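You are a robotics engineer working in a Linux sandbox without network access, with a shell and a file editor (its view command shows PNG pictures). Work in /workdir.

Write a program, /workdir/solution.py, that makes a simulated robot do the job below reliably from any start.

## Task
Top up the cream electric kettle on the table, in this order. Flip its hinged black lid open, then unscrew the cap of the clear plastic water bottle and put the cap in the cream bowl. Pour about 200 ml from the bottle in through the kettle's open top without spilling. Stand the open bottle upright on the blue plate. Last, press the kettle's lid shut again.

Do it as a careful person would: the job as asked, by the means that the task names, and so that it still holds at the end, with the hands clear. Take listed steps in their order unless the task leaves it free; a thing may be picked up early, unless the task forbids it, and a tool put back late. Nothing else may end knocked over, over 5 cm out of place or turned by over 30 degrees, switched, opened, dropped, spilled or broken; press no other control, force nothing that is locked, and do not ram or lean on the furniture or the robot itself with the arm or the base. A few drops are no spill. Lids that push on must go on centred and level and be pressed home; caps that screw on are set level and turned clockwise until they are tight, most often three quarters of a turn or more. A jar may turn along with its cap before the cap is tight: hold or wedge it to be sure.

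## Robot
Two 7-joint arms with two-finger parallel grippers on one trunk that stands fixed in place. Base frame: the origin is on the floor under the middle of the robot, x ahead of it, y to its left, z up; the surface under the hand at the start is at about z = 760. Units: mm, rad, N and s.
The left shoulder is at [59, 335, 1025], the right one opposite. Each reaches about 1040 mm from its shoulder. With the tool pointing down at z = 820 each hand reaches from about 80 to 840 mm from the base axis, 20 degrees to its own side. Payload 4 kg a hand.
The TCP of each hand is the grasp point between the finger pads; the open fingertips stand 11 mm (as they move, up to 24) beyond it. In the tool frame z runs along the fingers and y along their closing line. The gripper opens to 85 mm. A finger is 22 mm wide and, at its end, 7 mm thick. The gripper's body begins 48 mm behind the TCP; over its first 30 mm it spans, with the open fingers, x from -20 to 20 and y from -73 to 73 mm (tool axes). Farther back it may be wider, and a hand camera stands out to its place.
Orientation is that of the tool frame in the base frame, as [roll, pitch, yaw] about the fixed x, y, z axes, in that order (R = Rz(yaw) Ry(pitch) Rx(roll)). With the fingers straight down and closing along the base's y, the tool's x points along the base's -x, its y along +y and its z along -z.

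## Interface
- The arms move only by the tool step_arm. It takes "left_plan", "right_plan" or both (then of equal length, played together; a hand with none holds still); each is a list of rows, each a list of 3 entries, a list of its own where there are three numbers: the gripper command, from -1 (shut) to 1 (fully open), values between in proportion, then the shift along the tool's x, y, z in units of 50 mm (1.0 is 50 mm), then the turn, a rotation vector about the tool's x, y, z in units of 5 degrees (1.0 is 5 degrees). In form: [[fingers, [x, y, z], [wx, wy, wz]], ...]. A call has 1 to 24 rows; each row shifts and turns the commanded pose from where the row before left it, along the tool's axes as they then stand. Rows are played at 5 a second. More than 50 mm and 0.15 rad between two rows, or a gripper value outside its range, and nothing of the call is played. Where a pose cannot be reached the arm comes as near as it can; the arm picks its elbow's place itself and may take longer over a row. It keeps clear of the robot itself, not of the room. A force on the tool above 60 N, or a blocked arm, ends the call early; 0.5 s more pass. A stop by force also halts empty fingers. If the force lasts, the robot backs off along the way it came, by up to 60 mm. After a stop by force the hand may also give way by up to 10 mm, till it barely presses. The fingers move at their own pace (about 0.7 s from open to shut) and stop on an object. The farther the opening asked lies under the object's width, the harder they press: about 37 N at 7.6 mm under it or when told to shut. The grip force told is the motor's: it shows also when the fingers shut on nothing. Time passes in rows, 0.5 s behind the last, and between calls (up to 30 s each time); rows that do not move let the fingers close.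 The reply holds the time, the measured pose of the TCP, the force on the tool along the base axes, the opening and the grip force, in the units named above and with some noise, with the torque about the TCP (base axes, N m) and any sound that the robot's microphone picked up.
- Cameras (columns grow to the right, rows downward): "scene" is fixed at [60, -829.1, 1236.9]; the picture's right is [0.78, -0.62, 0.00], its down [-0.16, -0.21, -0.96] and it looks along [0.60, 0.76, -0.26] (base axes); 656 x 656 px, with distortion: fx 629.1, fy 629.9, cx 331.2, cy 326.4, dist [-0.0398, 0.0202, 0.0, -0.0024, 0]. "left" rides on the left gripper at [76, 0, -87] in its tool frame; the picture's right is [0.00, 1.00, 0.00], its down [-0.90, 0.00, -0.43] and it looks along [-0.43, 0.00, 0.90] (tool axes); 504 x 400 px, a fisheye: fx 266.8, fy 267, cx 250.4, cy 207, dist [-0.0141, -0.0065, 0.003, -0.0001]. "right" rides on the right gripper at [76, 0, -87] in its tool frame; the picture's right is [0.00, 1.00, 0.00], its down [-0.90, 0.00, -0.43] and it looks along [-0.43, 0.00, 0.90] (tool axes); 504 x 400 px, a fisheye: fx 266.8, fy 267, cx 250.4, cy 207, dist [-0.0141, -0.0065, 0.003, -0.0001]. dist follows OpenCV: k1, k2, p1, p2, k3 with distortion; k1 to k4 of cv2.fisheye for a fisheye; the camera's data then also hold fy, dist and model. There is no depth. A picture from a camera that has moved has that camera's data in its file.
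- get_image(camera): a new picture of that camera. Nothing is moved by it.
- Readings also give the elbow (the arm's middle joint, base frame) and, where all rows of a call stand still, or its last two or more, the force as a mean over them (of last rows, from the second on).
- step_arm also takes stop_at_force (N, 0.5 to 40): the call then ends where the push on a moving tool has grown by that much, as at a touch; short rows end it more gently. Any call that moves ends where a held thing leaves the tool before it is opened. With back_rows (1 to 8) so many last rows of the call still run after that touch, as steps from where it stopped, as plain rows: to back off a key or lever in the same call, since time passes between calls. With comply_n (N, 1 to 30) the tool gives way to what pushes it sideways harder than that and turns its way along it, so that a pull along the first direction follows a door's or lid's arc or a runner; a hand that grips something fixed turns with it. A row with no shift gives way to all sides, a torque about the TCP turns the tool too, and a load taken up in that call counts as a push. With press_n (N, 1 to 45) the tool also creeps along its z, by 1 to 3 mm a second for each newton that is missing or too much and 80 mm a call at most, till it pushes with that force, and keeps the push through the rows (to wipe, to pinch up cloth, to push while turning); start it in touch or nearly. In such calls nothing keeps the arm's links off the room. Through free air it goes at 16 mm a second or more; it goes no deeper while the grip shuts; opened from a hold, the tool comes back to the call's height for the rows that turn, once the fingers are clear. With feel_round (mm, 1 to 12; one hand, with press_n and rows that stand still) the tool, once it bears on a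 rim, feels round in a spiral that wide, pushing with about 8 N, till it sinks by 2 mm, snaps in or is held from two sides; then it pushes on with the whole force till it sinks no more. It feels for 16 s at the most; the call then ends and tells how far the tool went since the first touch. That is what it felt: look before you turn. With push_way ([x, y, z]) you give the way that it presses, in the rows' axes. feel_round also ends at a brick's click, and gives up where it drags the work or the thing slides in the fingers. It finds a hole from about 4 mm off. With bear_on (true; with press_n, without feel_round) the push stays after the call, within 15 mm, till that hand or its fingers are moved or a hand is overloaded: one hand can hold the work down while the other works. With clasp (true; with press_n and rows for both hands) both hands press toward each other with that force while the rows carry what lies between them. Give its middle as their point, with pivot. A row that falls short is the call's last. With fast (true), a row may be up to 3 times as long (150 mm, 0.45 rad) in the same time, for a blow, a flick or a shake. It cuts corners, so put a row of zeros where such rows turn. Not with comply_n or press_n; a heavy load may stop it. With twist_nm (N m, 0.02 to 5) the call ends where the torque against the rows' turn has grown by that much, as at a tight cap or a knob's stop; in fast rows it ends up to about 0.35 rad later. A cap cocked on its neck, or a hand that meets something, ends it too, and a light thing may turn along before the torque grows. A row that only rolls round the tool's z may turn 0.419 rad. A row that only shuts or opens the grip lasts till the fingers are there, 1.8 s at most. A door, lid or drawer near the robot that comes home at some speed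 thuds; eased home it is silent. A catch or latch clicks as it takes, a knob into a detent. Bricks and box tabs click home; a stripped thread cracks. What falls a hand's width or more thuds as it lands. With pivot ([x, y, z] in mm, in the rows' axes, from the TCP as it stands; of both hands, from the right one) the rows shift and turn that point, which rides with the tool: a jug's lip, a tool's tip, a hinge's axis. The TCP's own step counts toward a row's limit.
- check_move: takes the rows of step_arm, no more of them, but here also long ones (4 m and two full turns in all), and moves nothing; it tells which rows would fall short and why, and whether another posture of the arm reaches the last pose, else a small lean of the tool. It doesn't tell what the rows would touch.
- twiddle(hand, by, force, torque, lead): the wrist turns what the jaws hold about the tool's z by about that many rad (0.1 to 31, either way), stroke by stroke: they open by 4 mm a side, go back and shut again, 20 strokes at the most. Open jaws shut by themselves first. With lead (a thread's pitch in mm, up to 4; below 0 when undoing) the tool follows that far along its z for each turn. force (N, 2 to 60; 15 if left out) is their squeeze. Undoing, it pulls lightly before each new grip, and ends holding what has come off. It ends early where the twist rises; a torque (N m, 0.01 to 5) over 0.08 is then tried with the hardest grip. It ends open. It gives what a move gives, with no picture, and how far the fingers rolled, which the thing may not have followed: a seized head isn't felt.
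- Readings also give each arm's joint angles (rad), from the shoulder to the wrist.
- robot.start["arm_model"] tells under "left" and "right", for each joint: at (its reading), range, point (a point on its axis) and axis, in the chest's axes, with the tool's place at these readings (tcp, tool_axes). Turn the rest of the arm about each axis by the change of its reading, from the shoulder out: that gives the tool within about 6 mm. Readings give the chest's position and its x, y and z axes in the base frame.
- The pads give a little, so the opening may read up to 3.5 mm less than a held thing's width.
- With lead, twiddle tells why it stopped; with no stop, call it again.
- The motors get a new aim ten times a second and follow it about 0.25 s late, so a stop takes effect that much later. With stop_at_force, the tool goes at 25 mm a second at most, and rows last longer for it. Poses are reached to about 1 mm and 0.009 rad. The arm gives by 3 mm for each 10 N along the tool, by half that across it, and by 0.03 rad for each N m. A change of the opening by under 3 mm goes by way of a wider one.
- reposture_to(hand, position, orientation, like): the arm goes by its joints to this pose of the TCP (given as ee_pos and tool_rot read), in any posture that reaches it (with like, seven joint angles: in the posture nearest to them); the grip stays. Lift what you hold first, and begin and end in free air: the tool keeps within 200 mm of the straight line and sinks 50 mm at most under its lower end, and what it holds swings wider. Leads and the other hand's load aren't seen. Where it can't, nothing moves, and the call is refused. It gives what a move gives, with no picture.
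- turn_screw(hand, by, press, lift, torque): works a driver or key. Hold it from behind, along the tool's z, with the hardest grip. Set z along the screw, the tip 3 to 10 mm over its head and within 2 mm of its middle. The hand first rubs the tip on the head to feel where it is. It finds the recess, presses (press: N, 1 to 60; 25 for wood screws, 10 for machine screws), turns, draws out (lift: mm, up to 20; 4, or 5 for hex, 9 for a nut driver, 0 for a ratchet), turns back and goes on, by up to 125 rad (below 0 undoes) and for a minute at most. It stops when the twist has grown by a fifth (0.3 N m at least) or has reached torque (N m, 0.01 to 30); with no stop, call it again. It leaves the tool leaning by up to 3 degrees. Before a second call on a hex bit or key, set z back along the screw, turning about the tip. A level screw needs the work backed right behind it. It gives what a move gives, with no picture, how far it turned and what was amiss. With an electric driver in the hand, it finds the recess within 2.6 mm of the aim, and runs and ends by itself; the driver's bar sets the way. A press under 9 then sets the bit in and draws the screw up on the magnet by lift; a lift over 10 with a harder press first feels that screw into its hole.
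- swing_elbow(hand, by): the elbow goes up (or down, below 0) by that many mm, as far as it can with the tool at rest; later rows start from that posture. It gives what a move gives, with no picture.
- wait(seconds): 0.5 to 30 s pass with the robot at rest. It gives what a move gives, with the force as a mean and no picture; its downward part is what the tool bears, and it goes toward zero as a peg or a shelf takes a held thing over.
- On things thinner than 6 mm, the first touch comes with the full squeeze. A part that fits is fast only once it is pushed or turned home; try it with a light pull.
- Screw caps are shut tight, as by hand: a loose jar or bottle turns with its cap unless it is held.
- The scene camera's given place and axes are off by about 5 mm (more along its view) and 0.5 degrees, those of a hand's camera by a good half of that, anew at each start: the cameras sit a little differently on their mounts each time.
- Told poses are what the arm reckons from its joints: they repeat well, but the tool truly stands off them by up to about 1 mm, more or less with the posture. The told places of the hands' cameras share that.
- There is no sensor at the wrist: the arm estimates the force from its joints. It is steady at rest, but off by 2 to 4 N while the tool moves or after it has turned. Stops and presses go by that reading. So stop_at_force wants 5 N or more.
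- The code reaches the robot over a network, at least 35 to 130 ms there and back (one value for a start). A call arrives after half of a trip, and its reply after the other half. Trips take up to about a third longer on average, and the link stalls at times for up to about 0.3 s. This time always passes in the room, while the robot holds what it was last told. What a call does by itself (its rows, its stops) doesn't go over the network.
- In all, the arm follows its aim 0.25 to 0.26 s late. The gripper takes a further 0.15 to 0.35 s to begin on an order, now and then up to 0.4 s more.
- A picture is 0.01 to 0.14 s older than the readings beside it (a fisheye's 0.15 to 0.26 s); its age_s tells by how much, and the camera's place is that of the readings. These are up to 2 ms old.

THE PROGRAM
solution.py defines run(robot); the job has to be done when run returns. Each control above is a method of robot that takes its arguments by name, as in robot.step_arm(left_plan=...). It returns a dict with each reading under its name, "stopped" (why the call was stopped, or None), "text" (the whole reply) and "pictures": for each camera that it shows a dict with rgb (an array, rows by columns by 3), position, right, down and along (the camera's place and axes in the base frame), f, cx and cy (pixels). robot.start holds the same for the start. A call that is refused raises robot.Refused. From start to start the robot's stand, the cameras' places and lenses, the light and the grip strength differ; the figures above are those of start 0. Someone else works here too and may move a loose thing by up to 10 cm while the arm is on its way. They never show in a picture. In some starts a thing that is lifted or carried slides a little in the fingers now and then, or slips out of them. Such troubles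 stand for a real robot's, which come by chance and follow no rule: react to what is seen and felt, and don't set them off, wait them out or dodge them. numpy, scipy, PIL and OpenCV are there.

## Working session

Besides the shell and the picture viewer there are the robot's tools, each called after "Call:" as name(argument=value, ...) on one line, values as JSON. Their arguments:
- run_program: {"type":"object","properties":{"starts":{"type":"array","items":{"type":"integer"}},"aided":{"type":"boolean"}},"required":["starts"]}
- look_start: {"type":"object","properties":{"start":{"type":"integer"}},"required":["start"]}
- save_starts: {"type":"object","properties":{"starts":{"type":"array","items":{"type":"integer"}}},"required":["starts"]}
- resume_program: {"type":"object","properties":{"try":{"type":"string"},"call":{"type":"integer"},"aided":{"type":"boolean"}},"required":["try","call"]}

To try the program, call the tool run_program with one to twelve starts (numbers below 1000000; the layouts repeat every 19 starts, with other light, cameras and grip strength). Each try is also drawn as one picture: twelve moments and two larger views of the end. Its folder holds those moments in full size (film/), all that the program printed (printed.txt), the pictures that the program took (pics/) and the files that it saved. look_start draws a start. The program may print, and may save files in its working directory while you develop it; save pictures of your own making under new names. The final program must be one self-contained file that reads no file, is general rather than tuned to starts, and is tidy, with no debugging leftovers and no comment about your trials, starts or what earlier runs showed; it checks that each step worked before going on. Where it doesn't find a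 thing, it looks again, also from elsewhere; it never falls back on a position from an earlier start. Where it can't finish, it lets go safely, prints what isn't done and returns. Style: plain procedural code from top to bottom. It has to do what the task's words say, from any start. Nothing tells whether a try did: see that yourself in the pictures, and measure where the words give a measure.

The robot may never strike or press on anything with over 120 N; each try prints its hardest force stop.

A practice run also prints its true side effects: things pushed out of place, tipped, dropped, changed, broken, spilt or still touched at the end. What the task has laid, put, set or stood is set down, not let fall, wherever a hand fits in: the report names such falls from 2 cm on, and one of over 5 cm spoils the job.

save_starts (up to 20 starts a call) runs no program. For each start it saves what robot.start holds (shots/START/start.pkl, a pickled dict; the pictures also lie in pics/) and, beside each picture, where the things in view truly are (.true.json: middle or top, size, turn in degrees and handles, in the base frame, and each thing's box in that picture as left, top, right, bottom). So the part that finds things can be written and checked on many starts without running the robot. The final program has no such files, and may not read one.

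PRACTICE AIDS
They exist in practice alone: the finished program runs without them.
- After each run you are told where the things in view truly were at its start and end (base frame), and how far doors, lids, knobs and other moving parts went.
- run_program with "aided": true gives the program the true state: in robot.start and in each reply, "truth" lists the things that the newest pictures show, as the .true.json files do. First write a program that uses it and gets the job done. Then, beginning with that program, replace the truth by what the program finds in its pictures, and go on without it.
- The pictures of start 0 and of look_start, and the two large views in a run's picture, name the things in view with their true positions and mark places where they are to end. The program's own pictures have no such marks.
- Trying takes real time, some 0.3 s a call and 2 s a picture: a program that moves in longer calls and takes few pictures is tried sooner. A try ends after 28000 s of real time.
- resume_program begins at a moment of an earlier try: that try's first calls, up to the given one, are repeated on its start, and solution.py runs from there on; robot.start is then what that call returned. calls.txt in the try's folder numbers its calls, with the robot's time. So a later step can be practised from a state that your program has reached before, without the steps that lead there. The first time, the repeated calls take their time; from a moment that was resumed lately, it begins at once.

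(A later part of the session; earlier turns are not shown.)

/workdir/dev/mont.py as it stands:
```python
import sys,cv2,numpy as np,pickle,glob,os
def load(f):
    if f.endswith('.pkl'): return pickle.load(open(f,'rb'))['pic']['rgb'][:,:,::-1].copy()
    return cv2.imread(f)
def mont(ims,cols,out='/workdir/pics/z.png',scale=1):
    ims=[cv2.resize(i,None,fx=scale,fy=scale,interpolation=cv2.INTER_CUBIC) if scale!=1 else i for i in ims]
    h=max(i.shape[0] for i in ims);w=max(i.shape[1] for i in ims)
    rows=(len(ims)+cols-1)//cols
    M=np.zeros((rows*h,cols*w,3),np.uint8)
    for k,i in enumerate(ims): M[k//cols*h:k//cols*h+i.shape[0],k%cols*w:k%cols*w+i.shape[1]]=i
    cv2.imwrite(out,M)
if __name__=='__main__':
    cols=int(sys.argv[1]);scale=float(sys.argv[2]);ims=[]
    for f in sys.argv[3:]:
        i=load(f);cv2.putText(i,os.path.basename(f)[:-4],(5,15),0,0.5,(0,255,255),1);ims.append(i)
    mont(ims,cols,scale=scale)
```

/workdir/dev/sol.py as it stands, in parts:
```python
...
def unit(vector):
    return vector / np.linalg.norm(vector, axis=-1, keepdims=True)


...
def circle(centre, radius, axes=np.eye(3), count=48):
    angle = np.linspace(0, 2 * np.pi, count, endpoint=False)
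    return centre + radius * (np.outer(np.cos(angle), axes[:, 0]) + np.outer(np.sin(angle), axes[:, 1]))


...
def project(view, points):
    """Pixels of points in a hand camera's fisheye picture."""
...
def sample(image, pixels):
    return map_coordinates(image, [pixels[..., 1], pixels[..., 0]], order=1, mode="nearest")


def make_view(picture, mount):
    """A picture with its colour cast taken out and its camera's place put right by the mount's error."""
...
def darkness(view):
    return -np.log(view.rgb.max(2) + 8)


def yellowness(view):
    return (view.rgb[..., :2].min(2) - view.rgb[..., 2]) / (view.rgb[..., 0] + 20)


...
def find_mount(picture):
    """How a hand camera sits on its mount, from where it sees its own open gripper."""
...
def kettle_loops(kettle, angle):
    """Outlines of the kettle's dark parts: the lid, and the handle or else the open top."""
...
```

```bash
cd /workdir; r=$(ls -d runs/* | tail -1); cut -c1-260 $r/log.txt
```

```text
       find_mount [-3.1 -1.3  5.5  0.   0.1 -0.4]
1 t=4.3 attempt/survey/to_lookout/travel/follow L 11 p [ 469.7  279.7 1200.5] F [0.8 0.3 0.2] gap 85.2 el [ 101  328 1444] q [ 0.2  0.1  0.2  1.3 -0.1  1.6 -2.6]  ["left joints allow a turn about the tool's z of: [5.76, -0.349]"]
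       find_mount [ 0.7 -0.3 -0.1 -0.1  0.  -0.4]
2 t=6.6 attempt/survey/to_lookout/travel/follow R 8 p [ 430.2 -350.4 1199.9] F [-1.1 -1.7  0.3] gap 85.2 el [  53 -337 1445] q [ 0.2 -0.   0.2  1.4  0.1  1.5  2.9]  ["right joints allow a turn about the tool's z of: [5.934, -0.175]"]
4   pic v004_r run/attempt/survey/look
       spot bowl [ 491.1 -304.3  760. ] 
       spot plate [ 708.9 -332.2  760. ] 
       spot bottle [ 590.1 -119.8  760. ] 
6   pic v006_l run/attempt/survey/look
       fit_kettle [615.3 134.6 -87.7] a=0 share 0.63
       fit_kettle [615.  129.6 124.8] a=82 share 0.73
       spot kettle [615.  129.6 124.8] 82.0
       attempt survey True
8   pic v008_l run/attempt/open_lid/search/look
       fit_kettle [615.1 129.5 124.9] a=82 share 0.75
       spot kettle [615.1 129.5 124.9] 82.0
       attempt open_lid True
9 t=12.7 run/attempt/unscrew_cap/hold_bottle/set_fingers L 1 p [ 469.6  279.8 1200.5] F [ 1.1  0.4 -1.4] gap 85.2 el [ 101  328 1444] q [ 0.2  0.1  0.2  1.3 -0.1  1.6 -2.6]  ["left joints allow a turn about the tool's z of: [5.76, -0.349]"]
11 t=18.2 attempt/unscrew_cap/hold_bottle/close_in/travel/follow L 24 p [ 474.4   47.6 1146. ] F [-0.4  1.2 -0.8] gap 85.2 el [ 127  287 1438] q [ 0.6  0.2 -0.3  1.5  0.6  1.2 -1.2]  ["left joints allow a turn about the tool's z of: [4.363, -1.92]"]
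12 t=20.9 attempt/unscrew_cap/hold_bottle/close_in/travel/follow L 10 p [ 476.   -22.3 1035.3] F [-1.8  1.2 -2.5] gap 85.2 el [ 134  304 1438] q [ 0.4  0.2 -0.3  2.   0.4  0.2 -0.4]  ["left joints allow a turn about the tool's z of: [4.189, -4.189]"]
14   pic v014_l attempt/unscrew_cap/hold_bottle/close_in/look
       spot bottle [ 592.1 -120.3  760. ] 
15 t=23.9 attempt/unscrew_cap/hold_bottle/close_in/follow L 6 p [519.9 -58.  948.6] F [-1.4  0.7 -0.7] gap 85.2 el [ 181  173 1396] q [ 0.9  0.5  0.3  2.2  0.3 -0.5 -0.4]  ["left joints allow a turn about the tool's z of: [5.411, -5.411]"]
17   pic v017_l attempt/unscrew_cap/hold_bottle/close_in/look
       spot bottle [ 591.5 -120.1  760.2] 
18 t=26.6 attempt/unscrew_cap/hold_bottle/close_in/follow L 4 p [547.9 -82.9 888.7] F [-0.7  1.3 -2.2] gap 85.2 el [ 237   87 1319] q [ 1.   0.8  0.4  2.2  0.2 -0.9 -0.3]  ["left joints allow a turn about the tool's z of: [5.236, -5.411]"]
20   pic v020_l attempt/unscrew_cap/hold_bottle/close_in/look
       spot bottle [ 590.8 -120.   760.5] 
21 t=29.6 attempt/unscrew_cap/hold_bottle/close_in/follow L 6 p [563.8 -96.8 874.1] F [-1.2  2.9 -2.5] gap 85.2 el [ 298   17 1174] q [ 0.9  1.2  0.3  2.1 -0.1 -1.7 -0.3]  ["left joints allow a turn about the tool's z of: [3.665, -4.887]"]
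23   pic v023_l attempt/unscrew_cap/hold_bottle/close_in/look
       spot bottle [ 591.9 -121.1  761.3] 
24 t=31.8 attempt/unscrew_cap/hold_bottle/close_in/follow L 2 p [ 592.3 -121.4  874.4] F [-3.3  2.3 -3.1] gap 85.2 el [ 301   19 1175] q [ 0.9  1.2  0.3  2.  -0.1 -1.6 -0.3]  ["left joints allow a turn about the tool's z of: [3.665, -4.887]"]
25 t=33.7 attempt/unscrew_cap/hold_bottle/grip/set_fingers L 1 p [ 592.2 -121.4  874.6] F [-2.1  1.5 -2.3] gap 62.4 el [ 301   20 1176] q [ 0.9  1.2  0.3  2.  -0.1 -1.6 -0.3]  ["left joints allow a turn about the tool's z of: [3.665, -4.887]"]
26 t=35.0 run/attempt/unscrew_cap/set_fingers R 1 p [ 430.3 -349.8 1199.8] F [-0.7 -1.1  1.7] gap 45.2 el [  53 -337 1445] q [ 0.2 -0.   0.2  1.4  0.1  1.5  2.9]  ["right joints allow a turn about the tool's z of: [5.934, -0.175]"]
27 t=40.5 attempt/unscrew_cap/close_in/travel/follow R 24 p [ 538.5 -197.6 1153.6] F [-2.3 -7.   4.4] gap 45.2 el [ 234 -219 1391] q [ 0.6  0.5  0.7  0.9 -0.3  1.8 -0.1]  ["right joints allow a turn about the tool's z of: [3.316, -3.316]"]
28 t=43.8 attempt/unscrew_cap/close_in/travel/follow R 14 p [ 591.8 -121.6 1077.4] F [-1.5 -5.2  3.3] gap 45.2 el [ 284 -142 1328] q [ 0.7  0.8  1.   0.8 -0.6  1.8 -1.6]  ["right joints allow a turn about the tool's z of: [1.571, -5.061]"]
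30   pic v030_r run/attempt/unscrew_cap/close_in/look
       spot bottle [ 590.1 -119.4  760. ] 
31 t=46.3 run/attempt/unscrew_cap/close_in/follow R 3 p [ 589.8 -119.2 1022. ] F [-2.7 -5.7  4.7] gap 45.2 el [ 275 -128 1326] q [ 0.8  0.8  1.   1.  -0.6  1.6 -1.6]  ["right joints allow a turn about the tool's z of: [1.571, -5.061]"]
33   pic v033_r run/attempt/unscrew_cap/close_in/look
       spot bottle [ 590.1 -119.6  759.9] 
34 t=48.5 run/attempt/unscrew_cap/close_in/follow R 2 p [ 590.6 -119.4  985.5] F [-1.1 -5.5  4.6] gap 45.2 el [ 277 -121 1319] q [ 0.8  0.8  0.9  1.1 -0.6  1.5 -1.6]  ["right joints allow a turn about the tool's z of: [1.571, -5.236]"]
35 t=60.5 run/attempt/unscrew_cap R 0 p [ 591.1 -120.4  993.8] F [-0.8 -1.1 -0.2] gap 31.2 el [ 321 -273 1350] q [ 0.2  0.7 -0.3  1.1  0.2  1.4  2.8] it has come off its thread and is still held ['fingers rolled: -4.887', 'strokes: 2', 'stopped: it has come of
36 t=62.0 run/attempt/unscrew_cap/shift/follow R 5 p [ 591.  -119.9 1034.2] F [ 1.  -0.3 -1.6] gap 31.2 el [ 316 -272 1353] q [ 0.2  0.7 -0.3  0.9  0.2  1.5  2.8]  ["right joints allow a turn about the tool's z of: [6.283, -0.349]"]
38   pic v038_l run/attempt/unscrew_cap/look
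      TRUTH moved lid [590.0, -120.0, 970.0] -> [590.0, -120.0, 1018.0] yaw 11.0 tilt 1 now None
       find_ring [ 590.7 -120.2  960.1]
       attempt unscrew_cap True
39 t=66.3 attempt/put_cap_in_bowl/close_in/travel/follow R 12 p [ 491.1 -305.1 1021.2] F [-0.9 -2.   2.4] gap 31.2 el [ 194 -344 1424] q [-0.1  0.3 -0.2  1.5  0.1  1.3  2.6]  ["right joints allow a turn about the tool's z of: [6.283, -0.524]"]
41   pic v041_r run/attempt/put_cap_in_bowl/close_in/look
      TRUTH moved lid [590.0, -120.0, 1018.0] -> [491.0, -305.0, 1004.0] yaw -25.0 tilt 0 now None
       spot bowl [ 489.9 -303.3  760. ] 
42 t=69.6 run/attempt/put_cap_in_bowl/close_in/follow R 6 p [ 490.6 -302.3  920.1] F [ 0.8 -1.4  2.6] gap 31.2 el [ 235 -346 1407] q [-0.1  0.4 -0.2  1.7  0.1  1.   2.6]  ["right joints allow a turn about the tool's z of: [6.283, -1.571]"]
44   pic v044_r run/attempt/put_cap_in_bowl/close_in/look
      TRUTH moved lid [491.0, -305.0, 1004.0] -> [490.0, -302.0, 904.0] yaw -25.0 tilt 1 now None
       spot bowl [ 489.9 -302.4  760. ] 
45 t=72.7 run/attempt/put_cap_in_bowl/close_in/follow R 4 p [ 489.4 -303.   859.4] F [ 0.7 -1.4  2.7] gap 31.2 el [ 269 -346 1390] q [-0.1  0.5 -0.2  1.8  0.1  0.8  2.5]  ["right joints allow a turn about the tool's z of: [5.934, -1.396]"]
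46 t=75.5 attempt/put_cap_in_bowl/lay_cap/lower/follow R 5 p [ 489.3 -302.3  802.8] F [-2.1  0.4  0.1] gap 31.2 el [ 306 -341 1366] q [-0.   0.6 -0.1  1.9  0.1  0.6  2.5]  ["right joints allow a turn about the tool's z of: [5.411, -1.396]"]
47 t=77.4 attempt/put_cap_in_bowl/lay_cap/lower/follow R 7 p [ 489.1 -302.9  791.4] F [-0.4 -0.7  0. ] gap 31.2 el [ 314 -341 1360] q [-0.   0.6 -0.1  1.9  0.1  0.6  2.5] stopped in row 7 (right hand): the force on the tool changed by as much as was asked; the
48 t=78.8 attempt/put_cap_in_bowl/lay_cap/release/set_fingers R 1 p [ 489.2 -302.9  791.4] F [ 0.3 -0.9 -0.6] gap 42.0 el [ 314 -341 1360] q [-0.   0.6 -0.1  1.9  0.1  0.6  2.5]  ["right joints allow a turn about the tool's z of: [5.236, -1.396]"]
49 t=80.8 run/attempt/put_cap_in_bowl/lay_cap/follow R 7 p [ 489.6 -303.1  960.3] F [ 1.2  0.  -1.7] gap 42.0 el [ 213 -348 1416] q [-0.1  0.4 -0.2  1.7  0.1  1.1  2.5]  ["right joints allow a turn about the tool's z of: [6.283, -1.571]"]
51   pic v051_r attempt/put_cap_in_bowl/cap_in_bowl/search/look
      TRUTH moved lid [490.0, -302.0, 904.0] -> [489.0, -303.0, 774.0] yaw -25.0 tilt 0 now None
       spot bowl [ 489.5 -302.7  760. ] 
53   pic v053_r attempt/put_cap_in_bowl/cap_in_bowl/search/look
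       spot cap [ 490.  -304.4  770.8] 
       attempt put_cap_in_bowl True
55   pic v055_l pour/water_left/see_grasp/look
       find_ring [ 590.5 -120.2  960. ]
       see_grasp [85.4 -0.  -1.8]
       water_level 139.0
56 t=87.7 attempt/pour/watch_kettle/travel/follow R 16 p [ 563.2 -236.  1137.5] F [ 1.3 -1.6 -1.5] gap 42.0 el [ 342 -362 1335] q [-0.1  0.7 -0.5  0.6  0.   2.1  2.1]  ['right hand out of reach, approached as far as the arm can: row 8 (row 8: joint 6 at its en
       attempt pour False
57 t=90.0 attempt/let_go/to_lookout/travel/follow R 8 p [ 429.2 -350.7 1199. ] F [ 0.4 -0.6 -2.2] gap 42.0 el [  52 -333 1446] q [-0.5 -0.  -0.5  1.4  0.   1.5  2.9]  ["right joints allow a turn about the tool's z of: [5.934, 0.0]"]
58 t=91.2 run/attempt/let_go/release/set_fingers L 1 p [ 592.  -121.7  874.6] F [-1.3  3.  -1.4] gap 85.2 el [ 301   20 1176] q [ 0.9  1.2  0.3  2.  -0.1 -1.6 -0.3]  ["left joints allow a turn about the tool's z of: [3.665, -4.887]"]
59 t=92.0 attempt/let_go/leave_bottle/release/set_fingers L 1 p [ 592.  -121.7  874.6] F [-1.5  2.9 -1.2] gap 85.2 el [ 301   20 1176] q [ 0.9  1.2  0.3  2.  -0.1 -1.6 -0.3]  ["left joints allow a turn about the tool's z of: [3.665, -4.887]"]
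60 t=95.2 run/attempt/let_go/leave_bottle/follow L 13 p [519.9 -59.3 948.8] F [-2.5  2.2 -1.7] gap 85.2 el [ 182  175 1396] q [ 0.9  0.5  0.3  2.2  0.3 -0.5 -0.3]  ["left joints allow a turn about the tool's z of: [5.411, -5.411]"]
61 t=100.8 attempt/let_go/to_lookout/travel/follow L 24 p [ 489.9  154.9 1175.4] F [-0.3  0.5  0.1] gap 85.2 el [ 216  203 1394] q [ 0.7  0.5  0.3  0.8  0.2  1.9 -1.9]  ["left joints allow a turn about the tool's z of: [5.236, -1.222]"]
62 t=103.8 attempt/let_go/to_lookout/travel/follow L 12 p [ 469.3  280.8 1198.9] F [-0.2  0.2 -0.2] gap 85.2 el [ 100  315 1443] q [ 0.5  0.1  0.5  1.3 -0.2  1.6 -2.6]  ["left joints allow a turn about the tool's z of: [5.585, -0.349]"]
       attempt let_go True
63 t=104.6 run/attempt/pour/hold_bottle/set_fingers L 1 p [ 469.5  280.6 1199. ] F [ 0.2 -0.3 -0.3] gap 85.2 el [ 100  315 1443] q [ 0.5  0.1  0.5  1.3 -0.2  1.6 -2.6]  ["left joints allow a turn about the tool's z of: [5.585, -0.349]"]
65 t=110.1 attempt/pour/hold_bottle/close_in/travel/follow L 24 p [ 474.2   48.9 1147.4] F [-2.1 -0.4 -2.2] gap 85.2 el [ 111  275 1439] q [ 0.9  0.2  0.   1.5  0.5  1.2 -1.1]  ["left joints allow a turn about the tool's z of: [4.363, -1.92]"]
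66 t=112.9 attempt/pour/hold_bottle/close_in/travel/follow L 10 p [ 475.9  -22.9 1033.3] F [-1.3  1.5 -1.8] gap 85.2 el [ 125  292 1439] q [ 0.6  0.2 -0.1  2.   0.1  0.1 -0.1]  ["left joints allow a turn about the tool's z of: [4.189, -4.189]"]
68   pic v068_l attempt/pour/hold_bottle/close_in/look
       spot bottle NOT FOUND 
69 t=114.9 attempt/pour/hold_bottle/close_in/follow L 1 p [ 475.9  -22.8 1032.9] F [-0.6  2.6 -1.2] gap 85.2 el [ 125  292 1439] q [ 0.6  0.2 -0.1  2.   0.1  0.1 -0.1]  ["left joints allow a turn about the tool's z of: [4.189, -4.189]"]
71   pic v071_l attempt/pour/hold_bottle/close_in/search/look
       spot bottle NOT FOUND 
72 t=121.7 hold_bottle/close_in/search/to_lookout/travel/follow L 24 p [ 472.6  188.7 1178.7] F [ 1.   0.2 -1.9] gap 85.2 el [ 199  236 1411] q [ 0.6  0.4  0.3  1.   0.   1.9 -2.1]  ["left joints allow a turn about the tool's z of: [5.585, -1.047]"]
73 t=124.3 hold_bottle/close_in/search/to_lookout/travel/follow L 10 p [ 470.1  281.1 1198.8] F [ 0.2  0.  -1.8] gap 85.2 el [ 101  315 1443] q [ 0.5  0.1  0.5  1.3 -0.2  1.6 -2.6]  ["left joints allow a turn about the tool's z of: [5.585, -0.349]"]
75   pic v075_l attempt/pour/hold_bottle/close_in/search/look
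       spot bottle NOT FOUND 
76 t=128.4 hold_bottle/close_in/search/to_lookout/travel/follow L 8 p [ 479.9   61.3 1200.4] F [ 1.1 -0.3  0.4] gap 85.2 el [ 159  247 1425] q [ 0.7  0.3  0.3  1.  -0.2  1.6 -2.8]  ["left joints allow a turn about the tool's z of: [6.109, -0.349]"]
78   pic v078_l attempt/pour/hold_bottle/close_in/search/look
       spot bottle NOT FOUND 
79 t=133.1 hold_bottle/close_in/search/to_lookout/travel/follow L 11 p [ 450.5  429.2 1200.3] F [-0.1 -0.3  0.8] gap 85.2 el [  92  328 1444] q [ 0.3  0.1  0.7  1.3 -0.2  1.6 -2.6]  ["left joints allow a turn about the tool's z of: [5.585, -0.524]"]
81   pic v081_l attempt/pour/hold_bottle/close_in/search/look
       spot bottle NOT FOUND 
82 t=137.3 hold_bottle/close_in/search/to_lookout/travel/follow L 11 p [ 570.4  150.3 1199.9] F [ 0.3  0.  -0.3] gap 85.2 el [ 223  244 1403] q [ 0.5  0.4  0.5  0.8 -0.3  1.7 -2.6]  ["left joints allow a turn about the tool's z of: [5.934, -0.524]"]
84   pic v084_l attempt/pour/hold_bottle/close_in/search/look
       spot bottle NOT FOUND 
       attempt pour False
85 t=139.3 run/attempt/let_go/release/set_fingers L 1 p [ 570.3  150.3 1199.9] F [ 0.2  0.4 -0.8] gap 85.2 el [ 223  244 1403] q [ 0.5  0.4  0.5  0.8 -0.3  1.7 -2.6]  ["left joints allow a turn about the tool's z of: [5.934, -0.524]"]
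86 t=141.1 attempt/let_go/to_lookout/travel/follow L 6 p [ 470.2  280.5 1200.2] F [1.8 1.  0.1] gap 85.2 el [ 101  314 1443] q [ 0.5  0.1  0.6  1.3 -0.2  1.6 -2.6]  ["left joints allow a turn about the tool's z of: [5.585, -0.349]"]
       attempt let_go True
87 t=141.9 run/attempt/pour/hold_bottle/set_fingers L 1 p [ 470.5  280.  1200.1] F [1.2 0.5 0.8] gap 85.2 el [ 102  314 1443] q [ 0.5  0.1  0.6  1.3 -0.2  1.6 -2.6]  ["left joints allow a turn about the tool's z of: [5.585, -0.349]"]
89 t=147.3 attempt/pour/hold_bottle/close_in/travel/follow L 24 p [ 474.1   48.3 1147.4] F [-0.8  1.9 -1.4] gap 85.2 el [ 109  275 1439] q [ 0.9  0.2  0.   1.5  0.5  1.2 -1.1]  ["left joints allow a turn about the tool's z of: [4.363, -1.92]"]
90 t=150.1 attempt/pour/hold_bottle/close_in/travel/follow L 10 p [ 475.9  -21.3 1033.6] F [ 0.2  1.4 -0.7] gap 85.2 el [ 124  293 1439] q [ 0.6  0.2 -0.1  2.   0.1  0.1 -0.1]  ["left joints allow a turn about the tool's z of: [4.189, -4.189]"]
92   pic v092_l attempt/pour/hold_bottle/close_in/look
       spot bottle NOT FOUND 
93 t=152.1 attempt/pour/hold_bottle/close_in/follow L 1 p [ 476.1  -21.5 1033.7] F [ 0.9  1.4 -1. ] gap 85.2 el [ 124  293 1439] q [ 0.6  0.2 -0.1  2.   0.1  0.2 -0.1]  ["left joints allow a turn about the tool's z of: [4.189, -4.189]"]
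95   pic v095_l attempt/pour/hold_bottle/close_in/search/look
       spot bottle NOT FOUND 
96 t=159.1 hold_bottle/close_in/search/to_lookout/travel/follow L 24 p [ 472.1  189.  1179.5] F [ 1.6  0.1 -2. ] gap 85.2 el [ 198  235 1411] q [ 0.6  0.4  0.4  1.   0.   1.9 -2.1]  ["left joints allow a turn about the tool's z of: [5.585, -1.047]"]
97 t=161.7 hold_bottle/close_in/search/to_lookout/travel/follow L 10 p [ 470.   279.9 1199.8] F [ 0.6  0.2 -1.4] gap 85.2 el [ 101  314 1443] q [ 0.5  0.1  0.5  1.3 -0.2  1.6 -2.6]  ["left joints allow a turn about the tool's z of: [5.585, -0.349]"]
99   pic v099_l attempt/pour/hold_bottle/close_in/search/look
       spot bottle NOT FOUND 
100 t=165.8 hold_bottle/close_in/search/to_lookout/travel/follow L 8 p [ 480.1   60.3 1200.5] F [-0.7 -0.8  0.2] gap 85.2 el [ 159  245 1425] q [ 0.8  0.3  0.4  1.  -0.2  1.6 -2.8]  ["left joints allow a turn about the tool's z of: [6.109, -0.349]"]
102   pic v102_l attempt/pour/hold_bottle/close_in/search/look
       spot bottle NOT FOUND 
103 t=170.8 hold_bottle/close_in/search/to_lookout/travel/follow L 11 p [ 450.7  429.8 1199.2] F [1.7 1.6 0.6] gap 85.2 el [  95  327 1444] q [ 0.3  0.1  0.7  1.3 -0.2  1.6 -2.6]  ["left joints allow a turn about the tool's z of: [5.585, -0.524]"]
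105   pic v105_l attempt/pour/hold_bottle/close_in/search/look
       spot bottle NOT FOUND 
106 t=175.5 hold_bottle/close_in/search/to_lookout/travel/follow L 11 p [ 571.8  151.6 1199.1] F [ 0.5  1.2 -0.8] gap 85.2 el [ 222  242 1403] q [ 0.5  0.4  0.5  0.8 -0.3  1.7 -2.6]  ["left joints allow a turn about the tool's z of: [5.934, -0.524]"]
108   pic v108_l attempt/pour/hold_bottle/close_in/search/look
       spot bottle NOT FOUND 
       attempt pour False
109 t=177.7 run/attempt/let_go/release/set_fingers L 1 p [ 571.8  151.4 1199. ] F [ 1.4  0.8 -1.1] gap 85.2 el [ 222  242 1403] q [ 0.5  0.4  0.5  0.8 -0.3  1.7 -2.6]  ["left joints allow a turn about the tool's z of: [5.934, -0.524]"]
110 t=180.2 attempt/let_go/to_lookout/travel/follow L 6 p [ 470.1  279.5 1199.6] F [ 1.4 -0.2 -1.2] gap 85.2 el [ 103  312 1443] q [ 0.5  0.1  0.6  1.3 -0.2  1.6 -2.6]  ["left joints allow a turn about the tool's z of: [5.585, -0.524]"]
       attempt let_go True
```

```bash
cd /workdir; r=runs/009_start0; python3 dev/mont.py 3 1.1 $r/v006_l.pkl $r/v068_l.pkl $r/v078_l.pkl $r/v081_l.pkl $r/v084_l.pkl $r/v044_r.pkl
```

```text
(no output)
```

View /workdir/pics/z.png

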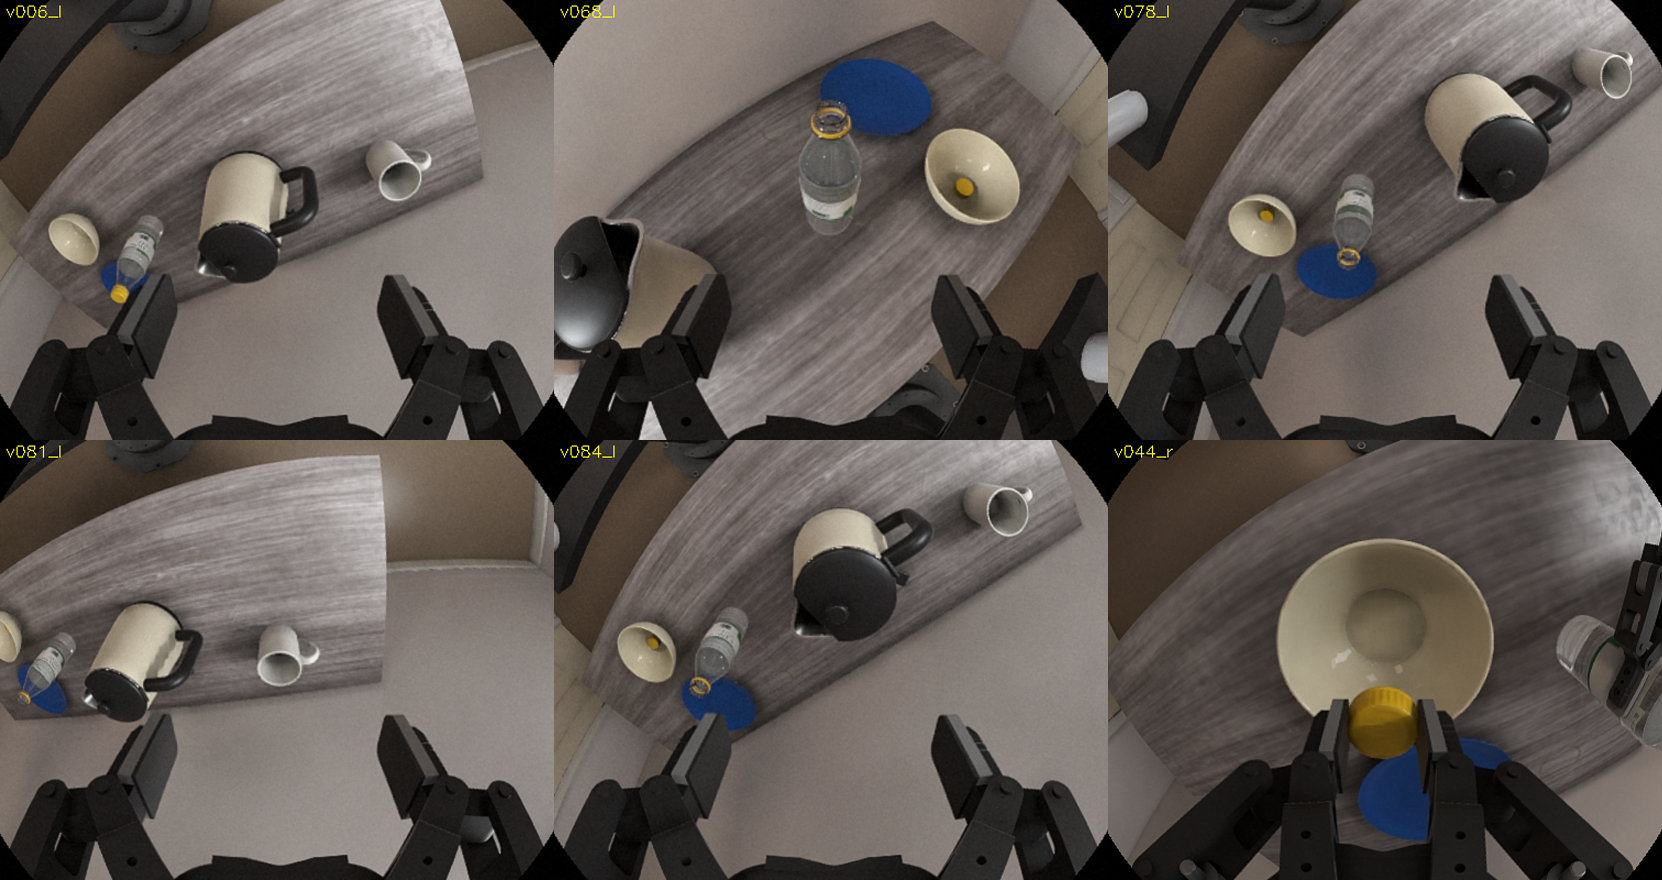

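```bash
cd /workdir; cat > dev/t2.py <<'E'
import sys,time; sys.path.insert(0,'/workdir/dev')
from sol import *; import pickle
from mont import mont
np.set_printoptions(precision=1,suppress=True,linewidth=200)
def L(f): return pickle.load(open(f,'rb'))
s=L('shots/0/start.pkl'); M={h:find_mount(s['pictures'][h]) for h in('left','right')}
ims=[]
H=np.array([(66,183),(85,183),(105,178),(119,165),(126,145),(128,113),(126,80),(115,58),(95,48),(76,48)])
def crop(d,v,c,w,k,pts,img=None):
    u=project(v,c).astype(int)
    im=np.pad(d['pic']['rgb'][:,:,::-1] if img is None else img,((w,w),(w,w),(0,0)))[u[1]:u[1]+2*w,u[0]:u[0]+2*w]
    im=cv2.resize(im,None,fx=k,fy=k,interpolation=cv2.INTER_CUBIC)
    for q in project(v,pts): cv2.circle(im,tuple(((q-u+w+0.5)*k).astype(int)),2,(0,0,255),-1)
    return im
K=np.array([620,130,90.])
for f in ['009_start0/v006_l','009_start0/v078_l','009_start0/v081_l','009_start0/v084_l','003_start0/l_over','003_start0/l_k110']:
    d=L('runs/'+f+'.pkl'); v=make_view(d['pic'],M['left'])
    pts=np.concatenate([np.array([[620,130+b,760+h] for b,h in H]),kettle_loops(K,0)[0]])
    ims.append(crop(d,v,np.array([620,170,920]),*((70,3) if 'k110' not in f else (105,2)),pts))
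for f in ['v068_l','v078_l','v084_l']:
    d=L('runs/009_start0/'+f+'.pkl'); v=make_view(d['pic'],M['left']); y=yellowness(v)
    img=np.dstack([(y>t)*255 for t in(0.1,0.2,0.33)]).astype(np.uint8)
    ims.append(crop(d,v,np.array([590,-120,960]),35,6,circle(np.array([590,-120,960]),15.1,count=12),img))
mont(ims,3)
E
python3 dev/t2.py
```

```text
(no output)
```

View /workdir/pics/z.png

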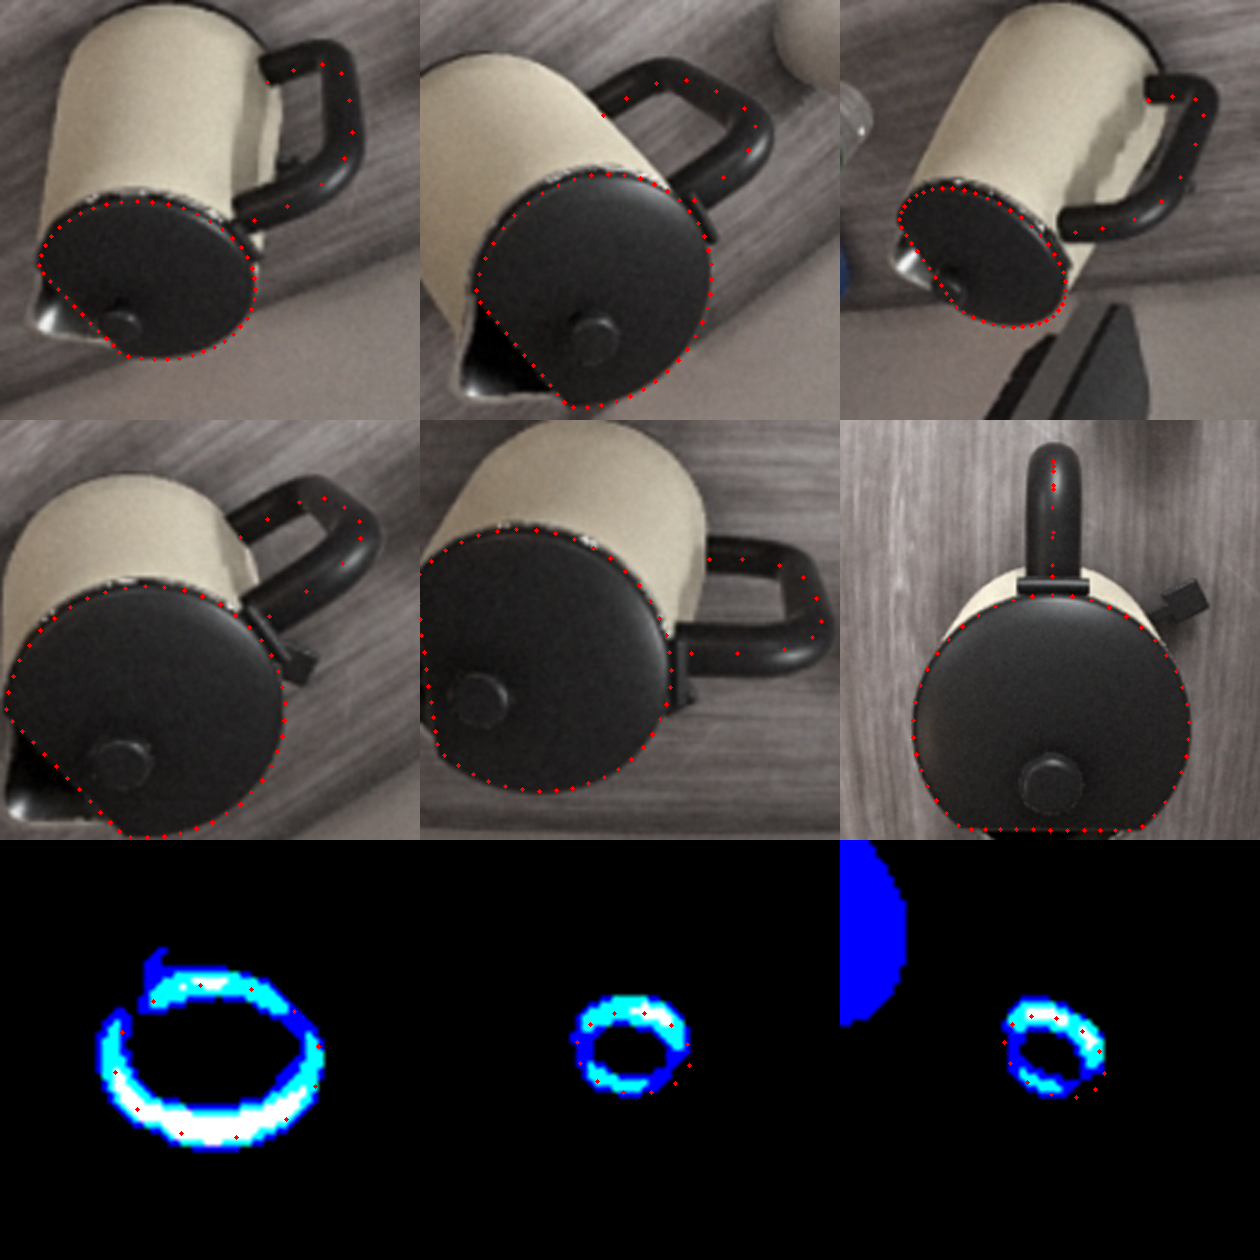

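```bash
cd /workdir; cat > dev/t3.py <<'E'
import sys,time; sys.path.insert(0,'/workdir/dev')
from sol import *; import pickle
from scipy.optimize import minimize
np.set_printoptions(precision=1,suppress=True,linewidth=200)
def L(f): return pickle.load(open(f,'rb'))
s=L('shots/0/start.pkl'); M={h:find_mount(s['pictures'][h]) for h in('left','right')}
V=[make_view(L('runs/'+f+'.pkl')['pic'],M['left']) for f in ['009_start0/v006_l','009_start0/v078_l','009_start0/v081_l','009_start0/v084_l','003_start0/l_over','003_start0/l_k110']]
D=[darkness(v) for v in V]
for (b,h),(tb,th) in [((75,180),(1,0)),((90,180),(1,-.1)),((105,175),(1,-.4)),((117,163),(.6,-.8)),((124,145),(.2,-1)),((126,120),(0,-1)),((126,95),(0,-1)),((124,70),(0,-1))]:
    t=unit(np.array([0,tb,th])); n=np.array([0,-t[2],t[1]]); best=[]
    for o in np.arange(-8,8,0.5):
      for r in np.arange(8,15,0.5):
        c=np.array([620,130+b,760+h])+o*n; sc=0
        for v,d in zip(V,D):
            w=unit(np.cross(t,c-v.position))
            for sg in(-1,1): sc+=np.diff(sample(d,project(v,np.array([c+sg*w*(r+1.5),c+sg*w*(r-1.5)]))))[0]
        best.append((sc,r,c[1]-130,c[2]-760))
    print(np.array(max(best)))
E
python3 dev/t3.py
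```

```text
[  9.2  11.   75.  177. ]
[  8.1  11.   89.9 179. ]
[  7.2  11.5 105.2 175.5]
[  4.3  10.5 118.2 163.9]
[  4.3  11.5 121.1 144.4]
[  3.9  14.  118.  120. ]
[  3.7  10.5 124.   95. ]
[  3.  10. 125.  70.]
```

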